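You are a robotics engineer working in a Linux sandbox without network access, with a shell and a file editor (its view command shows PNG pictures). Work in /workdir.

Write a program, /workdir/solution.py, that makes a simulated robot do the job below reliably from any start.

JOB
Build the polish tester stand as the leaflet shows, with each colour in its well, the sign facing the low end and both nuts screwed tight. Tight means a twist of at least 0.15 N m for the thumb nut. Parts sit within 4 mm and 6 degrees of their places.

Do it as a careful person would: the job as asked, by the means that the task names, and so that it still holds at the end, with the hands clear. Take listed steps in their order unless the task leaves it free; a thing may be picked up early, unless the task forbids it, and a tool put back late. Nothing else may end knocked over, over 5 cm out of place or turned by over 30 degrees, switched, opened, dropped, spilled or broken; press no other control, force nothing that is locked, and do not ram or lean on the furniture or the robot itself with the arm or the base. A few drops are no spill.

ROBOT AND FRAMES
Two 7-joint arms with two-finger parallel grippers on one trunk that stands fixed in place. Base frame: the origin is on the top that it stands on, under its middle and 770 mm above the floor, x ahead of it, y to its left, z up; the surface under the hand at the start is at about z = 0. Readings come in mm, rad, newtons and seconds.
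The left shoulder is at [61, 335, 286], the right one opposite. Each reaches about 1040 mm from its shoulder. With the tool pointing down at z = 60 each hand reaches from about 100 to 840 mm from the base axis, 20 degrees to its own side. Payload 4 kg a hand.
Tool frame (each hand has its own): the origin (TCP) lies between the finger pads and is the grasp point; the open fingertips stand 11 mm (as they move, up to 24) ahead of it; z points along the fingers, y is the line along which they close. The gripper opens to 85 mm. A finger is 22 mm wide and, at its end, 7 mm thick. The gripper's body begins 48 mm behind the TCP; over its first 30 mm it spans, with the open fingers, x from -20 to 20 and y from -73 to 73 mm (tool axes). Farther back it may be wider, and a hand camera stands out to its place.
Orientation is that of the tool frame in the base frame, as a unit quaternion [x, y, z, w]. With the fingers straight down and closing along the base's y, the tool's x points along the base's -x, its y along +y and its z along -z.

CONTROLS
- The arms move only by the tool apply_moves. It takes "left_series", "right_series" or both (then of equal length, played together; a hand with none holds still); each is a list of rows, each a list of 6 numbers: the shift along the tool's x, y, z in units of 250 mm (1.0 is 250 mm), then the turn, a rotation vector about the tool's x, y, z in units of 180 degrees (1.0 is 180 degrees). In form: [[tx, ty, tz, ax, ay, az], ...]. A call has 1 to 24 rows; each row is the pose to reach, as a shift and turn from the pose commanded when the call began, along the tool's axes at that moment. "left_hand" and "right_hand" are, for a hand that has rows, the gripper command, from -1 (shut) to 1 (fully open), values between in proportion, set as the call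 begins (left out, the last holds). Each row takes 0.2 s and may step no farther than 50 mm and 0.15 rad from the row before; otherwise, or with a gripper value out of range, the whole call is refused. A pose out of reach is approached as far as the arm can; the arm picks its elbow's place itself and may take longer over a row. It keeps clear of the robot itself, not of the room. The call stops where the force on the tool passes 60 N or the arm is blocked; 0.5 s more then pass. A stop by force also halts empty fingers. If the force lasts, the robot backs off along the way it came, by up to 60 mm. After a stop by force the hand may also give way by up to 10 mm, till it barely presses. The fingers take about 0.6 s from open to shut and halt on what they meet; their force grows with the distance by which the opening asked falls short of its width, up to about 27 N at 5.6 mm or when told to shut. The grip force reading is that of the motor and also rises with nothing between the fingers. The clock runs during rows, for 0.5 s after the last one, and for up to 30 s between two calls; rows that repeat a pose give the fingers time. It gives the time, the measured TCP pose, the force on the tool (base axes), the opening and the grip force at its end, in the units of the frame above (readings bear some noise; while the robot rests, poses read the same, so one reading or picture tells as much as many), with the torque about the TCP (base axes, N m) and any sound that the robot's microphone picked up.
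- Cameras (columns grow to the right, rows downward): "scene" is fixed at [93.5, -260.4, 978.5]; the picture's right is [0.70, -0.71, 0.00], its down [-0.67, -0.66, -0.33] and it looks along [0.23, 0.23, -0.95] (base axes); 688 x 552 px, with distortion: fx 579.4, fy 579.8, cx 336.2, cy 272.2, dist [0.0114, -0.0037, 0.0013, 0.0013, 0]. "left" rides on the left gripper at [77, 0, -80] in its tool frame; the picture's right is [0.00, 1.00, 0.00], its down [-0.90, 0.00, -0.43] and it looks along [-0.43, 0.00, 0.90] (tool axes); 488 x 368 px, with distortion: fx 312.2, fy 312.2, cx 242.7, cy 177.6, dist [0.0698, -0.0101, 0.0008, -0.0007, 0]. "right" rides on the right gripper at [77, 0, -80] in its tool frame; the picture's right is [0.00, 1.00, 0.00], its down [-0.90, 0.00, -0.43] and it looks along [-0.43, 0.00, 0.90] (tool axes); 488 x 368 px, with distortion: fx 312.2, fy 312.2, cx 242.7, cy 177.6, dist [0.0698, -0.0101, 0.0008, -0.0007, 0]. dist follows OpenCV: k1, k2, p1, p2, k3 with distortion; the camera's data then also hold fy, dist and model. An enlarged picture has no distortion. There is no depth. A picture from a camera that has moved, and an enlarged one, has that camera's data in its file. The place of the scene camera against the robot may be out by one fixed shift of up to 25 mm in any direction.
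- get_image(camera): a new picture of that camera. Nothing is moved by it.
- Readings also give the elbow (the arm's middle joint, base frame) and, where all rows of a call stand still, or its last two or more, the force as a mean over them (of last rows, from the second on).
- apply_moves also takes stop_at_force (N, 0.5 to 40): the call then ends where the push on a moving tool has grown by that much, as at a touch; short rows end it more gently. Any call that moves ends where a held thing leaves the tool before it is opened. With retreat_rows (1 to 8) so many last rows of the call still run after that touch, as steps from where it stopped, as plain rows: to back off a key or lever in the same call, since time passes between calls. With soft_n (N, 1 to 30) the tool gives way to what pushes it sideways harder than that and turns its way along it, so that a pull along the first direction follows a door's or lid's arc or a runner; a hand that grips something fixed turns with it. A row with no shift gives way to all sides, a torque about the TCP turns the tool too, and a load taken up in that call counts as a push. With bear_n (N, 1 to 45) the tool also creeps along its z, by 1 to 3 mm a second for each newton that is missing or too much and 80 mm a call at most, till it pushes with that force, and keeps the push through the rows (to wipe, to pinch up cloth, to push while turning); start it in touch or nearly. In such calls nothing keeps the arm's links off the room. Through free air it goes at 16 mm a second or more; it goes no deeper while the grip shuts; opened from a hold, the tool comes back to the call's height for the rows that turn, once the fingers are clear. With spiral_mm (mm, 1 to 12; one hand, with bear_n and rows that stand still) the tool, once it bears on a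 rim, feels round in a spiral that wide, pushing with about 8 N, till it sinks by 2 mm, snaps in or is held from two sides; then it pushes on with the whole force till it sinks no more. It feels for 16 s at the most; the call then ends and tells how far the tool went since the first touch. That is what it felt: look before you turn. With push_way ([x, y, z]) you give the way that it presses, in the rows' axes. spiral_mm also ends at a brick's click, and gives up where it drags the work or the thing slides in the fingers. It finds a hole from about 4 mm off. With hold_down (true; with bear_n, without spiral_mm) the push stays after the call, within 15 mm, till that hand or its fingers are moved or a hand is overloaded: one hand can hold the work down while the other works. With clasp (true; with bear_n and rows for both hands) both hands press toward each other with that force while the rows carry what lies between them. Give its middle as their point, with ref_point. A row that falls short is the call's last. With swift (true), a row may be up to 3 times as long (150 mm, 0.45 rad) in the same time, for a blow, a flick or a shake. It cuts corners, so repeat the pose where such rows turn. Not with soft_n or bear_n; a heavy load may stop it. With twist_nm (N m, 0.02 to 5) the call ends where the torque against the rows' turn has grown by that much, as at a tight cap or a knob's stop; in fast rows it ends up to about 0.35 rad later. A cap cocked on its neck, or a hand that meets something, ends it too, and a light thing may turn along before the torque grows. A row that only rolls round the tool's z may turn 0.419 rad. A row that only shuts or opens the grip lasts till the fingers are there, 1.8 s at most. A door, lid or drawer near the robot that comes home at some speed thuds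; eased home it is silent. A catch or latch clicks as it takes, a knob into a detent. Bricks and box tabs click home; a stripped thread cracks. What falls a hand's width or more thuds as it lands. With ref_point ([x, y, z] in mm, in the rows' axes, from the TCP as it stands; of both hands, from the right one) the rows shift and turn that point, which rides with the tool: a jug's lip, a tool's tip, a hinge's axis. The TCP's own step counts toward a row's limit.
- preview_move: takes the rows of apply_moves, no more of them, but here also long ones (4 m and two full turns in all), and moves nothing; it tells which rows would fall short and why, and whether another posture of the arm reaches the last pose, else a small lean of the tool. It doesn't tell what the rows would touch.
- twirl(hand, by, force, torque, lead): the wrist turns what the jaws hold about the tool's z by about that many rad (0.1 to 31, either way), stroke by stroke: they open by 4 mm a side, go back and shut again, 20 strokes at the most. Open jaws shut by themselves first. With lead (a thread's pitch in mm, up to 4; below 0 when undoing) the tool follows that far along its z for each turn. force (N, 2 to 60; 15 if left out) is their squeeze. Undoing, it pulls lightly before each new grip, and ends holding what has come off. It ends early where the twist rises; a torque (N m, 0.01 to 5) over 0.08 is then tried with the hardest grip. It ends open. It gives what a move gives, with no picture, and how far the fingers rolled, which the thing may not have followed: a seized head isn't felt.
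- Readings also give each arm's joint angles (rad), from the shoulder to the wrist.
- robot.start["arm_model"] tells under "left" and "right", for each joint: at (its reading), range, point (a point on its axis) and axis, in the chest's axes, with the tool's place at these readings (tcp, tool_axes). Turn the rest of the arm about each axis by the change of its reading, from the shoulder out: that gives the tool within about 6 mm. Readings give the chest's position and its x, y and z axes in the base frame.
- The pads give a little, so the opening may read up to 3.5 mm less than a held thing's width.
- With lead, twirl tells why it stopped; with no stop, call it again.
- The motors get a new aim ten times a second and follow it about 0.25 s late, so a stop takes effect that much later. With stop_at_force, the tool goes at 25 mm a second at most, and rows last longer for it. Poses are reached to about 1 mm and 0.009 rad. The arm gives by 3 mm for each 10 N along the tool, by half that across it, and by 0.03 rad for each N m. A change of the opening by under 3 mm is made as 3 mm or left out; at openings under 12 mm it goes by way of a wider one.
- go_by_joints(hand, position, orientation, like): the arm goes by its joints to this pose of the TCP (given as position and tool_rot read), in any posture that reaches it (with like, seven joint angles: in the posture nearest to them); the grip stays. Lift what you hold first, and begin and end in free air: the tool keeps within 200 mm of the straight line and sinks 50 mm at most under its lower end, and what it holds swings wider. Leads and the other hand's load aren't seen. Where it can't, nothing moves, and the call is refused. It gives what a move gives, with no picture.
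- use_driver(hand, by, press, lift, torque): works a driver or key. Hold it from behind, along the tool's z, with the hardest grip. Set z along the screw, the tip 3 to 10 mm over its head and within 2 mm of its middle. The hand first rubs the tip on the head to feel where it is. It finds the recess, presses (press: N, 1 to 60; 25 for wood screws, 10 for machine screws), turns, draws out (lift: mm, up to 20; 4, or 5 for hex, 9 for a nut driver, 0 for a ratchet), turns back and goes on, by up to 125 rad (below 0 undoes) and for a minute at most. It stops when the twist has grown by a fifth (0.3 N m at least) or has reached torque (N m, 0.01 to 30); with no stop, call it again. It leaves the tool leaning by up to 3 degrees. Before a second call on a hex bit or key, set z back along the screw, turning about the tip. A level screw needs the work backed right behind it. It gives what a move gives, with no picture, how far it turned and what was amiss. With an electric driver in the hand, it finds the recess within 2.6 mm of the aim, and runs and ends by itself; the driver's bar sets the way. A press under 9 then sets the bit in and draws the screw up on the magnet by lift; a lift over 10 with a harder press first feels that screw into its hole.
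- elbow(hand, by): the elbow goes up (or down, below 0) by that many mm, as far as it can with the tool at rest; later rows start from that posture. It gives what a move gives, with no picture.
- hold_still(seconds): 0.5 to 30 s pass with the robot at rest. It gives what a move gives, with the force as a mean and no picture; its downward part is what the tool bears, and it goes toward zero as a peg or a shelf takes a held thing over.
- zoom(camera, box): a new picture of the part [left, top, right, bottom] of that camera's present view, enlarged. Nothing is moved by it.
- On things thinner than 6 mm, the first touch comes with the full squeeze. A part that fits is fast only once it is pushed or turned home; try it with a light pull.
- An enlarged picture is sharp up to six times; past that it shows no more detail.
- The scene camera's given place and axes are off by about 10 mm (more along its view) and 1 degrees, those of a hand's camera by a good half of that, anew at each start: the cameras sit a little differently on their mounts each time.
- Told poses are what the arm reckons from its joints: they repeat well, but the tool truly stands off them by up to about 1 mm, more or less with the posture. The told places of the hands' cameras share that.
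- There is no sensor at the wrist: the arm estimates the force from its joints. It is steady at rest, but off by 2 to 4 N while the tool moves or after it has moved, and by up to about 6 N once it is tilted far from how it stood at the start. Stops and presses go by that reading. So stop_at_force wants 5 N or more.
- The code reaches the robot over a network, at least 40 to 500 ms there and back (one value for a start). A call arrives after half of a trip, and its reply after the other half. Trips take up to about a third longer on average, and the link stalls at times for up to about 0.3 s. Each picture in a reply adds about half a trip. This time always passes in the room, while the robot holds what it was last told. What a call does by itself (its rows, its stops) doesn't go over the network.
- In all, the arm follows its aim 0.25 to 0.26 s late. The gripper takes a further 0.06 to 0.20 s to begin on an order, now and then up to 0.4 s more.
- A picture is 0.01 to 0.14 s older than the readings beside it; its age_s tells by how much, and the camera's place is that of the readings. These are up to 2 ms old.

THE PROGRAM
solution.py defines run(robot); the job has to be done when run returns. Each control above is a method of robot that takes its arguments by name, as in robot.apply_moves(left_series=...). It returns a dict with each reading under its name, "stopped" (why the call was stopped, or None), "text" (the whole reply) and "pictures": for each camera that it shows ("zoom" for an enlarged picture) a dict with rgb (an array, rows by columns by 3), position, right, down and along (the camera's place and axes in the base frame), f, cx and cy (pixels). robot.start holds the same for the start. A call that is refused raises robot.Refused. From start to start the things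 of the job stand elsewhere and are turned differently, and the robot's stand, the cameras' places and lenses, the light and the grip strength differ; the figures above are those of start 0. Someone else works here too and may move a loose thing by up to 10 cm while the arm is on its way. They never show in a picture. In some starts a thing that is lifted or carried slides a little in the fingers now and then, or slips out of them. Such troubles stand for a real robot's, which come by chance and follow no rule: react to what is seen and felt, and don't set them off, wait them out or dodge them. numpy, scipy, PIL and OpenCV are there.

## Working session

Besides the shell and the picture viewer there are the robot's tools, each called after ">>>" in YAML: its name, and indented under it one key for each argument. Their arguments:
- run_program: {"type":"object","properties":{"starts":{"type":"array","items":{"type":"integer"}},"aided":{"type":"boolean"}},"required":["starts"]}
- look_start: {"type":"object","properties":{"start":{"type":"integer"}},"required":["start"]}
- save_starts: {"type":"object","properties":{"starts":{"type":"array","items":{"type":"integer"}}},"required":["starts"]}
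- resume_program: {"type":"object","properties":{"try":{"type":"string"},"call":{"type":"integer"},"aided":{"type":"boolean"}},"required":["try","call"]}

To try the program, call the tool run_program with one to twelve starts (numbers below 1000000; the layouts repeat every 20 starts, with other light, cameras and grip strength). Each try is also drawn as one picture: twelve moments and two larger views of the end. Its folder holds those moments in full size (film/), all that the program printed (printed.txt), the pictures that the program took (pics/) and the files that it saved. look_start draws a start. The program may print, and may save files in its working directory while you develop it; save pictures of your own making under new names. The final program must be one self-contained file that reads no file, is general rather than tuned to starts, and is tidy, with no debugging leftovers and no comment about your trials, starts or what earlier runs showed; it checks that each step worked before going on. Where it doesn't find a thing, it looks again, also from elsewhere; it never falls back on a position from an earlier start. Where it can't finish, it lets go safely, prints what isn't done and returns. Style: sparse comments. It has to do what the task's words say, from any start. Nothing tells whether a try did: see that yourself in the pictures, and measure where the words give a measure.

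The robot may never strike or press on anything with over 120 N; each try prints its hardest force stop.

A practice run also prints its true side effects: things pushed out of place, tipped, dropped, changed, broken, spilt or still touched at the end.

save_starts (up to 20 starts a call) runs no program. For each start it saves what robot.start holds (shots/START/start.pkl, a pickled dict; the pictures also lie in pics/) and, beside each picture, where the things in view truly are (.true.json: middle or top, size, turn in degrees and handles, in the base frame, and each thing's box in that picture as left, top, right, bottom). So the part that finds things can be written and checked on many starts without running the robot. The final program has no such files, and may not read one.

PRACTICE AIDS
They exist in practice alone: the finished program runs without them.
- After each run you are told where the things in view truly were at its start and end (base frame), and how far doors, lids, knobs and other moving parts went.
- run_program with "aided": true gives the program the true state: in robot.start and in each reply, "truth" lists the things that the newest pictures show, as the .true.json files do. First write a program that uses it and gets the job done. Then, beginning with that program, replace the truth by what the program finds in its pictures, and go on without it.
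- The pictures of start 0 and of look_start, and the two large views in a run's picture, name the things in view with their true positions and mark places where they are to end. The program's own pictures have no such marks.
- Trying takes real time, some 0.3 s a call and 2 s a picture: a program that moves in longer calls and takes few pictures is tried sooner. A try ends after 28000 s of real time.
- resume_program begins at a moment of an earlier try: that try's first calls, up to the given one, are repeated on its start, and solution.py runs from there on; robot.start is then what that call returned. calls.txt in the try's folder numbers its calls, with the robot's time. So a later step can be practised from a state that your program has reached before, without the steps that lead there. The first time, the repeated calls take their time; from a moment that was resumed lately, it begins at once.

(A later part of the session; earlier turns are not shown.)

```bash
cd /workdir && cat src/f_arm.py src/g_plan.py
```

```text
# ---------------------------------------------------------------- the arms

class Setback(Exception):
    """A step failed in a way that another attempt may mend."""


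class Slip(Setback):
    def __init__(self, part):
        super().__init__("it slipped out of the fingers")
        self.part = part


@lru_cache
def hand_balls(gap, shut):
    """Balls (x, y, z, radius) that cover the hand: its fingers open to gap, reaching as far as they do at width shut."""
    g, tip, own = gap / 2, fingertip(shut), fingertip(gap)
    joint, knuckle = np.array([g + 25.5, own - 51]), np.array([np.interp(gap, [0, 40, 85], [55, 61, 62]), np.interp(gap, [0, 85], [-63, -87])])
    finger = [(x, g + 3.5, tip - 3.5 - d, 3.5) for x in (-7.5, 0, 7.5) for d in (0, 7, 15, 24, 33)]
    finger += [(x, g + 10, own - d, 5) for x in (-4, 4) for d in (14, 22, 30, 37)]
    finger += [(x, g + y, own - d, 6.5) for x in (-8, 8) for y, d in ((9, 44), (17, 45))]
    finger += [(x, *p, 8) for x in (-7, 7) for p in np.linspace(joint, knuckle, 4)]
    finger += [(x, *p, 6) for x in (-14, 14) for p in np.linspace((g + 8, own - 46), (13, -72), 3)]
    body = [(0, y, -68, 20) for y in (-16, 0, 16)] + [(0, y, -92, 25) for y in (-22, 22)] + [(-46, y, z, 19) for y in (-6, 6) for z in (-88, -104)]
    body += [(77, 0, -84, 21), (55, 0, -95, 12), (0, 0, -120, 42), (55, -25, -170, 32), (55, 25, -170, 32)]
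    body += [(0, 0, z, 48) for z in (-160, -200, -240, -280, -315)]
    return np.array(finger + [(x, -y, z, r) for x, y, z, r in finger] + body, float)


def paced(poses, step, swing):
    """Rows along a path, none longer than step (mm) or swing (rad), easing in and out."""
    u = np.r_[0, np.cumsum([max(d / step, w / swing) for d, w in map(apart, poses, poses[1:])])]
    weights = np.r_[0.5, np.ones(int(np.ceil(u[-1] - 1))), 0.5] if u[-1] > 0.5 else np.ones(1)
    at_rows = np.interp(np.cumsum(weights) / weights.sum() * u[-1], u + 1e-9 * np.arange(len(u)), np.arange(len(u)))
    return [between(poses[k], poses[k + 1], s - k) for s in at_rows for k in [min(int(s), len(u) - 2)]]


class Arm:
    def __init__(self, robot, hand):
        self.robot, self.hand, self.side = robot, hand, 1 if hand == "left" else -1
        model = robot.start["arm_model"][hand]
        P = np.array(model["point"], float)
        self.shoulder = np.r_[P[0, :2], P[1, 2]] + robot.start["chest position"]
        self.upper, self.fore, self.tool = (np.linalg.norm(b - a) for a, b in ((P[1], P[3]), (P[3], P[5]), (P[5], model["tcp"])))
        self.signs = np.array([-self.side, 1, self.side, 1, self.side, 1, self.side])
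        self.held = self.grasp = self.leg = None
        self.watching, self.axis = False, None
        self.note(robot.start)
        picture = robot.start["pictures"][hand]
        self.camera = inv(self.T) @ camera_pose(picture)
        self.lens = picture["f"], np.array([picture["cx"], picture["cy"]]), np.array(picture["rgb"].shape[1::-1])
        self.mount, self.wood = np.eye(4), None

    def note(self, reply):
        read = lambda name: np.array(reply[self.hand + "_" + name], float)
        self.T = pose(read("position"), Rotation.from_quat(read("tool_rot")).as_matrix())
        self.joints, self.gap = read("joint angles") * self.signs, float(read("finger_gap"))
        self.force, self.torque, self.elbow = read("ft_force"), read("torque"), read("elbow")
        self.aim = self.T
        self.carry_along()
        return reply

    @property
    def fingers(self):
        return Body(finger_shape(round(self.gap)), self.T)

    def carry_along(self):
        if self.held:
            self.held.T = self.T @ self.grasp

    # ---- kinematics, with the elbow up

    def solve(self, T):
        """Joint angles for a pose or a stack of them, and how far (rad) they are from the nearest limit."""
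        w = T[..., :3, 3] - self.tool * T[..., :3, 2] - self.shoulder
        a1, r = np.arctan2(w[..., 1], w[..., 0]), np.hypot(w[..., 0], w[..., 1])
        a4 = np.arccos(np.clip((r ** 2 + w[..., 2] ** 2 - self.upper ** 2 - self.fore ** 2) / (2 * self.upper * self.fore), -1, 1))
        a2 = np.arctan2(r, w[..., 2]) - np.arctan2(self.fore * np.sin(a4), self.upper + self.fore * np.cos(a4))
        c, s, C, S = np.cos(a1), np.sin(a1), np.cos(a2 + a4), np.sin(a2 + a4)
        forearm = np.stack([c * C, s * C, -S, -s, c, 0 * c, c * S, s * S, C], -1).reshape(*a1.shape, 3, 3)
        R = forearm @ T[..., :3, :3]
        a5, a6, a7 = np.arctan2(R[..., 1, 2], R[..., 0, 2]), np.arccos(np.clip(R[..., 2, 2], -1, 1)), np.arctan2(-R[..., 2, 1], R[..., 2, 0])
        slack = np.min([2.1 - abs(a1), 2.1 - abs(a2), 2.49 - a4, a4 - 0.3, 2.4 - abs(a5), 2.0 - a6, a6 - 0.25, 2.92 - abs(a7)], 0)
        return np.stack([a1, a2, 0 * a1, a4, a5, a6, a7], -1), slack

    def forward(self, a):
        return (at(*self.shoulder) @ rz(a[0]) @ ry(a[1]) @ at(z=self.upper) @ ry(a[3]) @ at(z=self.fore)
                @ rz(a[4]) @ ry(a[5]) @ rz(a[6] + np.pi) @ at(z=self.tool))

    def limb(self, poses):
        """Points along the forearm and the upper arm, from the wrist up, for a stack of poses."""
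        a = self.solve(poses)[0]
        elbow = self.shoulder + self.upper * np.c_[np.cos(a[:, 0]) * np.sin(a[:, 1]), np.sin(a[:, 0]) * np.sin(a[:, 1]), np.cos(a[:, 1])]
        wrist = poses[:, :3, 3] - self.tool * poses[:, :3, 2]
        return np.concatenate([np.linspace(wrist, elbow, 6, axis=1), np.linspace(elbow, self.shoulder + 0 * elbow, 6, axis=1)[:, 1:4]], 1)

    def lowest(self, T):
        """The height of the lowest point of the hand and what it holds, at a pose or a stack of them."""
        B = hand_balls(60.0, 0.0)
        if self.held:
            B = np.r_[B, np.pad(carry(self.grasp, self.held.shape.edges[::3, 0]), ((0, 0), (0, 1)))]
        return (T[..., 2, :3] @ B[:, :3].T - B[:, 3]).min(-1) + T[..., 2, 3]

    def sweep(self, A, B):
        """A path between two poses on which every joint turns evenly and the height changes evenly."""
        a, b = self.solve(A)[0], self.solve(B)[0]
        if A is self.T or abs(a[6]) > 2.6:
            a[6] = self.joints[6] + wrap(a[6] - self.joints[6])
        s = np.linspace(0, 1, 4 + int(4 * np.abs(b - a).max()))
        path = [self.forward(a + (b - a) * t) for t in s]
        for T, t in zip(path, s):
            T[2, 3] = max(T[2, 3] - 40, A[2, 3] * (1 - t) + B[2, 3] * t)
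        return [A, *path[1:-1], B]

    # ---- moving

    def play(self, rows, gap=None, **options):
        """Runs through poses. Rows count from the robot's last aim, which is kept track of. Returns why it stopped early, if it did."""
        for k in range(0, len(rows), 24):
            steps, last = [inv(self.aim) @ T for T in rows[k:k + 24]], rows[k:k + 24][-1]
            call = {self.hand + "_series": [np.r_[D[:3, 3] / 250, turn_of(D) / np.pi].tolist() for D in steps]}
            if gap is not None and k == 0:
                call[self.hand + "_hand"] = float(np.clip(gap / 42.6 - 1, -1, 1))
            reply = self.note(self.robot.apply_moves(**call, **options))
            if self.held and (self.gap < self.leg.width - 5 or "left the tool" in (reply["stopped"] or "")):
                part, self.held = self.held, None
                part.forget()
                self.grip(max(self.gap, opening(self.leg.width)))
                raise Slip(part)
            distance, angle = apart(self.T, last)
            astray = distance > 7 or angle > 0.06
            if not reply["stopped"] and (not astray or "out of reach" in reply["text"]):
                self.aim = last
            if reply["stopped"] or astray:
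                return reply["stopped"] or "it fell short"
        return None

    def go(self, *legs, gap=None, brisk=False):
        """Moves along paths one after another; a path is a pose or a list of poses."""
        pace, rows = (70, 0.25) if brisk and not self.held else (44, 0.135), []
        for leg in legs:
            path = [rows[-1] if rows else self.aim, *(leg if isinstance(leg, list) else [leg])]
            if not rows or np.dot(apart(path[0], path[-1]), (1, 100)) > 0.5:
                rows += paced(path, *pace)
        why = self.play(rows + rows[-1:], gap, **({"swift": True} if pace[0] > 50 else {}))
        if why:
            raise Setback(f"the {self.hand} arm stopped: {why}")
        self.aim = between(self.aim, self.T, 0.3)

    def feel(self, T, force=7.0, step=5.0):
        """Moves straight to a pose unless something is in the way. Returns whether something was."""
        n = int(np.clip(np.ceil(apart(self.aim, T)[0] / step), 1, 24))
        return bool(self.play([between(self.aim, T, (k + 1) / n) for k in range(n)], stop_at_force=force))

    def grip(self, gap):
        self.play([self.aim], gap)

    def wiggle(self, sweeps):
        """Bears lightly on what the load has met and slides it to and fro by each of the sweeps, till it sinks. Tells if it did."""
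        height, down = self.T[2, 3], at(z=-2.5) @ self.aim
        for sweep in sweeps:
            self.play([at(*sweep * k / 3) @ down for k in (0, 1, 2, 3, 3, 2, 1, 0, -1, -2, -3, -3, -2, -1, 0, 1, 0)])
            if self.T[2, 3] < height - 1.4:
                return True
        return False

    def roll(self, T, gap):
        """Opens the fingers, then rolls the tool about its axis to a pose."""
        angle = turn_of(inv(self.aim) @ T)[2]
        rows = [self.aim @ rz(a) for a in np.r_[0, 0, np.linspace(0, angle, 2 + int(abs(angle) / 0.41))]]
        if self.play(rows + paced([rows[-1], T], 10, 0.1), gap):
            raise Setback("the fingers met something")

    def tighten(self, torque):
        """Gives what is between the fingers a short turn. Tells if it resisted with this torque."""
        return "torque asked" in (self.note(self.robot.twirl(hand=self.hand, by=0.8, force=25, torque=torque))["stopped"] or "")

    @property
    def sag(self):
        """How much lower the elbow is than it could be."""
        return self.shoulder[2] + self.upper * np.cos(self.solve(self.T)[0][1]) - self.elbow[2]

    @property
    def is_cramped(self):
        return self.sag > 45 or abs(self.joints[2]) > 1.0

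    def straighten(self):
        """Brings the arm back to its plain posture with the elbow up. The tool ends where it is."""
        if self.sag > 45:
            self.note(self.robot.elbow(hand=self.hand, by=round(self.sag)))
        if abs(self.joints[2]) > 0.6:
            with suppress(self.robot.Refused):
                self.note(self.robot.go_by_joints(hand=self.hand, position=self.T[:3, 3].tolist(), like=(self.solve(self.T)[0] * self.signs).tolist(),
                                                  orientation=Rotation.from_matrix(self.T[:3, :3]).as_quat().tolist()))

    # ---- looking

    def look(self, points=None, margin=12.0):
        """A picture of everything in view, or an enlarged one of some points with a margin (mm) round them."""
        f, centre, size = self.lens
        lo, hi = np.zeros(2), size.astype(float)
        if points is not None:
            Q = carry(inv(self.T @ self.camera @ self.mount), points)
            uv, pad = f * Q[:, :2] / np.maximum(Q[:, 2:], 20) + centre, f * margin / np.maximum(Q[:, 2:], 20)
            a, b = np.clip((uv - pad).min(0), 0, size), np.clip((uv + pad).max(0), 0, size)
            half = size / 2 * np.clip(((b - a) / size).max(), 0.2, 1)
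            middle = np.clip((a + b) / 2, half, size - half)
            lo, hi = middle - half, middle + half
        picture = self.robot.zoom(camera=self.hand, box=[int(round(v)) for v in (*lo, *hi)])["pictures"]["zoom"]
        self.T = camera_pose(picture) @ inv(self.camera)
        self.carry_along()
        view = View(picture, self.mount, [self.fingers])
        view.arm, view.wood = self, wood_tone(view, tone(WOOD) if self.wood is None else self.wood, self.wood is not None)
        if self.wood is None:
            self.wood = view.wood
        return view


# ---------------------------------------------------------------- choosing grips

BACK = 40.0          # the hand comes and goes along its fingers from this far
PLAY = 14.0          # the fingers open this much wider than what they take

# Where a part may be taken: a point between the pads, the closing axis, the width there,
# how far the fingertips may reach past the point (best first) and a price.
X, Y = np.eye(3)[:2]
HOLDS = {SIDE: [((0, POST_Y, 134), X, 10, [17], 0), ((0, 0, 54), X, 10, [8], 0.8), ((0, POST_Y, 100), Y, 24, [3, -3], 1.5)],
         BRACE: [((x, 0, 22), Y, 8, [13], abs(x) / 80) for x in (0, -16, 16)],
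         TRAY: [((x, 0, 7.5), Y, 44, [5, 2], abs(x) / 60) for x in (0, -22, 22)],
         SIGN: [((0, 0, 38), Y, 8, [14], 0), ((0, 0, 28), X, 80.4, [6, 3, -3], 1.5)],
         BOTTLE: [((0, 0, 58), Y, 18, [12, 5], 0), ((0, 0, 19), Y, 31, [10, 4], 0.7)],
         NUT: [((0, 0, 11), Y, 25.5, [4, 1, -2], 0)]}


def opening(width):
    return min(width + PLAY, 85.0)


@lru_cache
def grips_of(shape):
    """Tool poses in the part's frame, their widths and their prices."""
    grips = []
    for point, axis, width, depths, price in HOLDS[shape]:
        shut, wide = hand_balls(width + 1.6, width), hand_balls(opening(width), width)
        for rank, depth in enumerate(depths):
            for y in (axis, -axis):
                for a in rad(np.arange(-180, 180, 15)):
                    z = turn(y * a) @ -UP
                    G = pose(point + z * (depth - fingertip(width)), np.c_[np.cross(y, z), y, z])
                    if all((shape.distance(carry(G @ at(z=-back), B[:, :3])) - B[:, 3]).min() > 0.3
                           for B, back in ((shut, 0), (wide, 0), (wide, 15))):
                        camera_behind = shape is SIDE and G[1, 0] > 0.5
                        grips.append((G, width, price + 0.25 * rank + 0.3 * abs(a) + 0.6 * camera_behind))
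    return tuple(np.array(column) for column in zip(*grips))


def clearance(P, radii, bodies):
    """How far balls at points P (..., 3) keep from the table and from the bodies."""
    radii = np.broadcast_to(radii, P.shape[:-1]).ravel()
    P = P.reshape(-1, 3)
    least = min((P[:, 2] - radii).min(), 60.0)
    for body in bodies:
        near = np.linalg.norm(P - body.middle, axis=1) - radii < body.shape.radius + least
        if near.any():
            least = min(least, (body.shape.distance(carry(inv(body.T), P[near])) - radii[near]).min())
    return least


def room_for(arm, poses, gap, width, bodies):
    """How far the hand and the forearm keep from everything at these poses. The bulky parts must keep 3 mm more."""
    poses, B = np.array(poses), hand_balls(gap, width)
    P = np.concatenate([carry(poses, B[:, :3]), arm.limb(poses)[:, :6]], 1)
    return clearance(P, np.r_[B[:, 3] + 3 * (B[:, 3] > 10), np.full(6, 55)], bodies)


def spacing(one, poses, other, others):
    """How far two arms keep from each other, each at any of its poses."""
    balls = []
    for arm, T in (one, np.array(poses)), (other, np.array(others)):
        B = np.array([(0, 0, -25, 65), (15, 0, -100, 90), (20, 0, -175, 75), (0, 0, -245, 55)], float)
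        if arm.held:
            B = np.r_[B, [[*place(arm.grasp, arm.held.shape.middle), arm.held.shape.radius]]]
        P = np.concatenate([carry(T, B[:, :3]), arm.limb(T)], 1)
        balls.append((P.reshape(-1, 3), np.tile(np.r_[B[:, 3], np.full(9, 55)], len(T))))
    (P, r), (Q, s) = balls
    return (np.linalg.norm(P[:, None] - Q, axis=-1) - r[:, None] - s).min()


def stations(T):
    """The poses that a hand passes as it takes a thing or leaves it."""
    return np.array([T, T @ at(z=-BACK), at(z=45) @ T, T @ at(z=-BACK / 2), at(z=20) @ T, at(z=90) @ T, at(z=50) @ T @ at(z=-BACK)])


def twins(shape, T):
    """Poses that look the same as T, as far as they offer other grips."""
    if shape not in ROUND:
        return [T] if shape in (SIDE, SIGN) else [T, T @ rz(np.pi)]
    if abs(T[2, 2]) > 0.95:
        return [T @ rz(a) for a in rad(np.arange(0, 180, 15))]
    return [T @ rz(np.arctan2(T[2, 1], T[2, 0]))]


class Leg:
    """One pick and place: the part is taken at start and left at end, which is its seat or a spot on the table."""

    def __init__(self, arm, G, width, start, end, final, price):
        self.arm, self.G, self.width, self.start, self.end, self.final, self.price = arm, G, width, start, end, final, price


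def plan(arms, shape, source, goals, spots, bodies, allowed=None):
    """The first leg of the cheapest way from source to one of the goals, which may lead over one or two of the spots. None if there is no way."""
    G, widths, prices = grips_of(shape)
    groups = [twins(shape, source), [twin for T in goals for twin in twins(shape, T)]] + [twins(shape, T) for T in spots]
    owner = np.concatenate([[k] * len(group) for k, group in enumerate(groups)]).astype(int)
    placings = np.array([T for group in groups for T in group])
    tools = placings[None] @ G[:, None]
    B = hand_balls(40.0, 20.0)
    B = B[B[:, 3] > 10]
    lowest = (tools[..., 2, :3] @ B[:, :3].T - B[:, 3]).min(-1) + tools[..., 2, 3]
    tilt = np.arccos(np.clip(-tools[..., 2, 2], -1, 1))
    cost = []
    for arm in arms:
        slack = np.min([arm.solve(T)[1] for T in (tools, tools @ at(z=-BACK), at(z=45) @ tools)], 0)
        ease = tilt ** 2 + 0.6 * tilt + 0.06 / (np.abs(slack) + 0.04) + 0.8 * (arm.solve(at(z=170) @ tools)[1] < 0)
        cost.append(np.where((slack > 0) & (lowest > 3) & (tilt < 1.6), ease, np.inf))
    cost = np.array(cost)
    if allowed is not None:
        cost[:, :, owner == 1] += np.where(allowed(G), 0, np.inf)[:, None]
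    price = prices + np.array([[0.15 * arm.watching] for arm in arms])
    checked = np.zeros(cost.shape, bool)
    for _ in range(900):
        total, stops = cheapest(cost, owner, price, len(groups))
        if not np.isfinite(total):
            return None
        fresh = [s for s in stops if not checked[s]]
        if not fresh:
            (h, g, start), (_, _, end) = stops[:2]
            return Leg(arms[h], G[g], widths[g], placings[start], placings[end], owner[end] == 1, total)
        for h, g, k in fresh:
            room = room_for(arms[h], stations(tools[g, k]), opening(widths[g]), widths[g], bodies)
            cost[h, g, k] += 1.2 / room if room > 0.8 else np.inf
            checked[h, g, k] = True
    return None


def cheapest(cost, owner, price, count):
    """The cheapest chain of grips from group 0 to group 1 of the placings, as (price, [(hand, grip, placing), ...])."""
    flat, price = cost.reshape(-1, cost.shape[2]), price.ravel()
    reach, trail, best = np.r_[0, np.full(count - 1, np.inf)], [[] for _ in range(count)], (np.inf, [])
    for _ in range(3 if count > 2 else 1):
        taking = flat + reach[owner]
        taken = taking.argmin(1)
        leaving = (taking.min(1) + price)[:, None] + flat
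        grip, value = leaving.argmin(0), leaving.min(0)
        reach, before, trail = np.full(count, np.inf), trail, [[] for _ in range(count)]
        for k in np.argsort(-value):
            if np.isfinite(value[k]) and owner[k] > 0:
                hand, g = divmod(grip[k], cost.shape[1])
                reach[owner[k]] = value[k]
                trail[owner[k]] = before[owner[taken[grip[k]]]] + [(hand, g, taken[grip[k]]), (hand, g, k)]
        best = min(best, (reach[1], trail[1]), key=lambda way: way[0])
        reach[1] = np.inf
        reach += 2.0
    return best
```

```bash
cd /workdir && cat hooks.py tmp/fake.py
```

```text
# ================= dev hooks
import pickle, time, base64, zlib, traceback
np.set_printoptions(precision=1, suppress=True, linewidth=200)
class Stop(BaseException): pass
def pack(r):
    r = dict(r)
    if r.get('pictures'):
        r['pictures'] = {k: dict(p, rgb=cv2.imencode('.png', np.asarray(p['rgb'], np.uint8))[1]) for k, p in r['pictures'].items()}
    return r
def unpack(r):
    r = dict(r)
    if r.get('pictures'):
        r['pictures'] = {k: dict(p, rgb=cv2.imdecode(p['rgb'], 1)) for k, p in r['pictures'].items()}
    return r
class Dev: n = 0; t = 0; out = None; job = None; setbacks = 0; t0 = time.time(); text = ''
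def log(*a):
    if Dev.out: print('[%d %.0fs]' % (Dev.n, Dev.t), *a, file=Dev.out, flush=True)
class Recorder:
    def __init__(s, robot, start): s.robot, s.start, s.Refused, s.f = robot, start, robot.Refused, open('rec.pkl', 'wb')
    def __getattr__(s, name):
        def call(**k):
            if time.time() - Dev.t0 > CONFIG.get('minutes', 70) * 60: raise Stop('time')
            r = getattr(s.robot, name)(**k); Dev.n += 1; Dev.t = r.get('t', Dev.t)
            pickle.dump((Dev.n, name, k, pack(r)), s.f); s.f.flush()
            extra = [l for l in r['text'].split('\n') if l and not l.startswith(('left_', 'right_', 't:', 'chest'))]
            extra = [l for l in extra if 'joints allow' not in l]; Dev.text = ' / '.join(extra)[:300]
            if name == 'twirl': log(r['stopped'], [r[k['hand'] + x] for x in ('_position', '_finger_gap', '_ft_force', '_torque')], r[k['hand'] + '_joint angles'][-1], [t['centre'] for t in r.get('truth', []) if 'nut' in t['name']])
            if name not in ('zoom', 'apply_moves') or any('sound' in l or 'heard' in l or 'reach' in l or 'left the' in l for l in extra): log(name, ' / '.join(extra)[:400])
            return r
        return call
def state_of(job):
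    sc = job.scene; B = [sc.base, sc.leaflet, *sc.boards, *sc.parts]
    return dict(n=Dev.n, B=[(b.T, b.last, b.slot) for b in B], stand=[B.index(b) for b in sc.stand], racks=[(r.shape is RACKS[SIDE], r.T) for r in sc.racks],
                arms=[{k: getattr(a, k) for k in ('T', 'aim', 'elbow', 'joints', 'gap', 'mount', 'wood', 'working', 'camera')} for a in job.arms])
def restore(job, st):
    sc = job.scene; B = [sc.base, sc.leaflet, *sc.boards, *sc.parts]; Dev.n = st['n']
    for b, v in zip(B, st['B']): b.T, b.last, b.slot = v
    sc.stand = [B[k] for k in st['stand']]; sc.racks = [Body(RACKS[SIDE if k else BRACE], T) for k, T in st['racks']]
    for a, v in zip(job.arms, st['arms']): a.__dict__.update(v)
def six(T): return '(%.1f %.1f %.1f | %.1f %.1f %.1f)' % (*T[:3, 3], *np.degrees(turn_of(T)))
def spy(cls, name, before=None, after=None):
    f = getattr(cls, name)
    def g(*a, **k):
        c = before(*a, **k) if before else None
        r = f(*a, **k)
        if after: after(c, r, *a, **k)
        return r
    setattr(cls, name, g)
def r2(v): return v if v is None else '%.2f' % v
spy(Job, 'install', lambda j, p, *a: log('=====', p.name))
def checkpoint(c, r, j, *a):
    if Dev.out:
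        with open('states.pkl', 'ab') as f: pickle.dump(state_of(j), f)
    log('checkpoint', len(j.scene.stand) - 1)
    if len(j.scene.stand) - 1 >= CONFIG.get('steps', 99): raise Stop('steps')
spy(Job, 'install', None, checkpoint); spy(Job, 'survey', None, checkpoint)
spy(Job, 'calibrate', None, lambda c, r, j, w, cl: log('calibrate', r, *[six(a.mount) for a in j.arms], six(j.scene.base.T), r2(agreement(cl, j.scene.base)[0])))
spy(Scene, 'find_all', None, lambda c, r, s, v: log('found', *['%s %s' % (b.name[:4], None if b.T is None else '%s/%.1f' % (b.middle.round().astype(int), b.T[2, 2])) for b in [s.leaflet, *s.boards, *s.parts]]))
spy(Job, 'choose', None, lambda c, l, j, p: log('plan', l.arm.hand, 'w%d' % l.width, six(l.G), 'tilts', np.degrees(np.arccos(np.clip(-np.array([(l.start @ l.G)[2, 2], (l.end @ l.G)[2, 2]]), -1, 1))).round(), l.final, r2(l.price)))
spy(Scene, 'study', lambda s, p, v: p.T, lambda c, r, s, p, v: log('study', r2(r), six(inv(c) @ p.T), p.middle, r2(p.T[2, 2])))
spy(Job, 'fit_load', lambda j, a, v: a.grasp, lambda c, r, j, a, v: log('load', r2(r), six(a.leg.G @ a.grasp)))
spy(Scene, 'fit_stand', lambda s, *a: s.base.T, lambda c, r, s, *a: log('stand', r2(r), six(inv(c) @ s.base.T), *['%s%s' % (b.name[0], (inv(s.base.T @ b.slot) @ b.T)[:2, 3]) for b in s.stand[1:] if b.shape in (SIDE, TRAY)]))
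def felt(c, r, a, T, *k):
    j = Dev.job; p = a.held
    log('feel', r, 'to go %.1f' % apart(a.T, T)[0], 'F', a.force - c, six(inv(nearest_twin(p.shape, j.scene.seat(p), p.T)) @ p.T) if p and a.leg.final else '', 'q3 %.2f' % a.joints[2])
spy(Arm, 'feel', lambda a, *k: a.force, felt)
spy(Arm, 'wiggle', lambda a, f: (a.T, Dev.n), lambda c, r, a, f: log('wiggle', r, Dev.n - c[1], (a.T[:3, 3] - c[0][:3, 3]) @ Dev.job.scene.base.T[:3, :3], a.force))
spy(Job, 'gauge', None, lambda c, r, j, a, n: log('gauge %.2f' % r, six(inv(j.scene.seat(n)) @ n.T)))
def played(c, r, a, rows, gap=None, **k):
    if 'twist_nm' in k: log('stroke', r, 'torque %.2f -> %.2f' % (c[0][2], a.torque[2]), 'rolled %.2f' % turn_of(inv(c[1]) @ a.T)[2], a.force, 'gap %.1f' % a.gap)
    if k.get('stop_at_force') == 12: log('lead-in', r, a.force)
spy(Arm, 'play', lambda a, *k, **kk: (a.torque, a.T), played)
plain_lower = Job.lower
def drilled(j, arm, seat, entry, depth):
    p = arm.held; n = int(CONFIG.get('drill', 0) * {SIDE: 1, BRACE: 1.5, TRAY: 0.5, SIGN: 0.75}.get(p.shape, 0))
    rng = np.random.default_rng(Dev.n)
    while getattr(p, 'drills', 0) < n:
        p.drills = getattr(p, 'drills', 0) + 1
        off = rng.normal(0, 0.8 if p.shape in (SIDE, BRACE) else 1.5, 2); t = Dev.t; g = arm.grasp
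        ok = plain_lower(j, arm, seat @ at(*off) @ rz(rad(rng.normal(0, 0.2))), entry, depth); t = Dev.t - t
        base = j.scene.base.T; j.aim(arm); seat = nearest_twin(p.shape, j.scene.seat(p), seat)
        log('DRILL', p.name, off, ok, 'short %.1f' % shortfall(p, seat), 't %.0f' % t, 'slip', six(inv(g) @ arm.grasp), 'base', six(inv(base) @ j.scene.base.T))
        arm.go(at(z=max(0, entry + 9 - p.T[2, 3] + seat[2, 3])) @ arm.T, at(z=entry + 9) @ seat @ inv(arm.grasp)); j.aim(arm)
        seat = nearest_twin(p.shape, j.scene.seat(p), seat)
    return plain_lower(j, arm, seat, entry, depth)
Job.lower = drilled
spy(Scene, 'line_up', lambda s, v: v.T, lambda c, r, s, v: log('line_up', (place(v.T @ inv(c), s.base.middle) - s.base.middle) @ v.T[:3, :3], [r2(agreement([v], b, s.known())[0]) for b in s.stand[:4]]))
def aimed(c, r, j, a): p = a.held; log('   part vs seat', six(inv(nearest_twin(p.shape, j.scene.seat(p), p.T)) @ p.T))
spy(Job, 'aim', None, aimed)
spy(Arm, 'grip', None, lambda c, r, a, g: log('grip %.0f -> %.1f' % (g, a.gap)))
spy(Body, 'forget', lambda b: log('forget', b.name))
spy(Scene, 'locate', None, lambda c, r, s, b, *a: b.last is not None and log('locate', b.name, None if b.T is None else (b.middle, r2(b.T[2, 2]))))
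def confirmed(j, a, p):
    pass
def setback(j):
    Dev.setbacks += 1; log('SETBACK', traceback.format_exc().strip().split('\n')[-1])
    if Dev.setbacks >= CONFIG.get('setbacks', 99): raise Stop('setbacks')
spy(Job, 'withdraw', setback)
def made(c, r, j, robot):
    Dev.job = j
    if Dev.state: restore(j, Dev.state)
spy(Job, '__init__', None, made)
plain_run = run
def run(robot):
    start, Dev.state = robot.start, None
    if RESUME:
        start, Dev.state = pickle.loads(zlib.decompress(base64.b64decode(RESUME)))
        for p in start['pictures'].values(): p['rgb'] = np.zeros(p['rgb'], np.uint8)
    Dev.out = open('log.txt', 'w'); Dev.t0 = time.time(); rec = Recorder(robot, start)
    pickle.dump((pack(start), Dev.state), rec.f)
    try: plain_run(rec)
    except Stop as e: print('dev stop', e)
    except Exception: log(traceback.format_exc()); raise
    finally: log('END real %.0f s' % (time.time() - Dev.t0))
# kinematic stand-in: no pictures, truth poses; checks planning, reach and clearances
exec(open('dev.py').read())
import json
def layout(s):
    st=pickle.load(open('shots/%d/start.pkl'%s,'rb'))
    tr=[json.load(open(f)) for f in glob.glob('shots/%d/pics/*.true.json'%s)];tr=[t if isinstance(t,list) else t['things'] for t in tr]
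    return st,truth_bodies(tr),([t for l in tr for t in l if t['name']=='leaflet']+[dict(centre=[690,0],yaw=-90)])[0]
class Fake:
    class Refused(Exception):pass
    def __init__(s,st):s.start=st;s.t=0
def sim(s,verbose=False):
    st,TB,L=layout(s);R=Fake(st);job=Job(R);sc=job.scene;log=[];worst={}
    sc.base.T=[b for b in TB if b.shape is BASE][0].T
    sc.leaflet.T=at(*L['centre'][:2])@rz(rad(L['yaw']))@resting(LEAFLET,rx(rad(55)))
    used=[]
    for p in sc.parts:
        c=[x for x in TB if x.shape is p.shape and x not in used and (p.shape is not BOTTLE or p.colour in x.name)]
        if c:p.T=c[0].T;used.append(c[0]);lo=p.heights[0];p.T=at(z=(8 if lo>4 else 0)-lo)@p.T
        else:log.append('no '+p.name)
    br=sc.of(BRACE)[0];T=br.T if br.T[1,0]<0 else br.T@rz(np.pi);sc.boards[0].T=T@at(0,-34,-8);sc.racks=[Body(RACKS[BRACE],T)]
    S=sorted([p for p in sc.of(SIDE) if p.T is not None],key=lambda p:-p.T[1,3]);sc.boards[1].T=S[0].T@at(-40,-40,-8);sc.racks+=[Body(RACKS[SIDE],p.T) for p in S]
    def play(a,rows,gap=None,**o):
        if 'bear_n' in o:return
        if gap is not None:a.gap=gap if gap>0 else job.w
        R.t+=.7+.2*len(rows)*(1.0 if 'stop_at_force' not in o else 1)
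        for T in rows:
            d,w=apart(a.T,T);k=3 if o.get('swift') else 1
            if d>50*k or w>.15*k:log.append('step %d %.2f'%(d,w))
            a.T=a.aim=T;j,sl=a.solve(T)
            if abs(j[6]-a.joints[6])>1 and R.t>9:log.append('jump %s %s'%(job.cur,a.hand))
            a.joints=j;a.carry_along()
            if sl<-.03 and R.t>9:worst[job.cur+' reach']=min(worst.get(job.cur+' reach',0),round(sl,2))
            r=room_for(a,[T],a.gap,a.gap,sc.obstacles(a.held,job.part))
            if a.held:r=min(r,clearance(carry(a.held.T,a.held.shape.skin),0,sc.known(a.held))-(0 if 'stop_at_force' not in o else -5))
            if verbose and (r<-2.5 or sl<-.03):
                who=[b.name or [k for k,v in globals().items() if v is b.shape][:1] for b in sc.obstacles(a.held,job.part) if room_for(a,[T],a.gap,a.gap,[b])<0 or (a.held and clearance(carry(a.held.T,a.held.shape.skin),0,[b])<0)]
                print(job.cur,a.hand,bool(a.held),[f.name for f in __import__('traceback').extract_stack()][-5:-2],T[:3,3].round(),T[:3,2].round(1),'r%.0f s%.2f'%(r,sl),j.round(1),who)
            if r<-2.2:worst[job.cur+' hit']=min(worst.get(job.cur+' hit',0),round(r))
    Arm.play=play;Arm.look=lambda *a,**k:None;Arm.straighten=lambda a:None
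    for n,v in dict(update=None,settle=1,study=1,follow_stand=True,fit_stand=1).items():setattr(Scene,n,lambda *a,v=v,**k:v)
    Job.seek=lambda *a:1/0;Arm.is_cramped=False;Job.watch=Job.aim=lambda *a:None;Job.fit_load=lambda *a:1;Job.read_sign=lambda *a:None
    def confirm(j,a,p):p.T=sc.seat(p);sc.stand.append(p)
    Job.confirm=confirm;Job.screw=lambda j,a:j.release(a)
    def choose(p,o=job.choose):
        t=time.time();l=o(p);job.w=l.width;job.n+=1
        if job.n%2==0:
            a=np.degrees(np.arccos(np.clip(-np.array([(l.start@l.G)[2,2],(l.end@l.G)[2,2]]),-1,1))).round()
            if a.max()>16 or not l.final or time.time()-t>1:log.append('%s:%s w%d %d/%d%s %.1fs'%(p.name[:4],l.arm.hand[0],l.width,*a,'' if l.final else '*',time.time()-t))
        return l
    job.choose=choose;job.n=0
    for p,slot,m in job.steps():
        job.cur=p.name[:4];job.part=p
        if p.T is None:p.T=sc.base.T@slot;p.slot=slot;sc.stand.append(p);continue
        try:job.install(p,slot,m)
        except Exception as e:
            log.append('FAIL %s %r'%(p.name,e));p.T=sc.base.T@slot;sc.stand.append(p)
            for a in job.arms:a.held=None
            if verbose:import traceback;traceback.print_exc()
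    print(s,'t=%d'%R.t,' | '.join(log),worst)
if __name__=='__main__':
    for s in map(int,sys.argv[1:]) if sys.argv[1:] else range(20):sim(s,bool(os.environ.get('v')))
```

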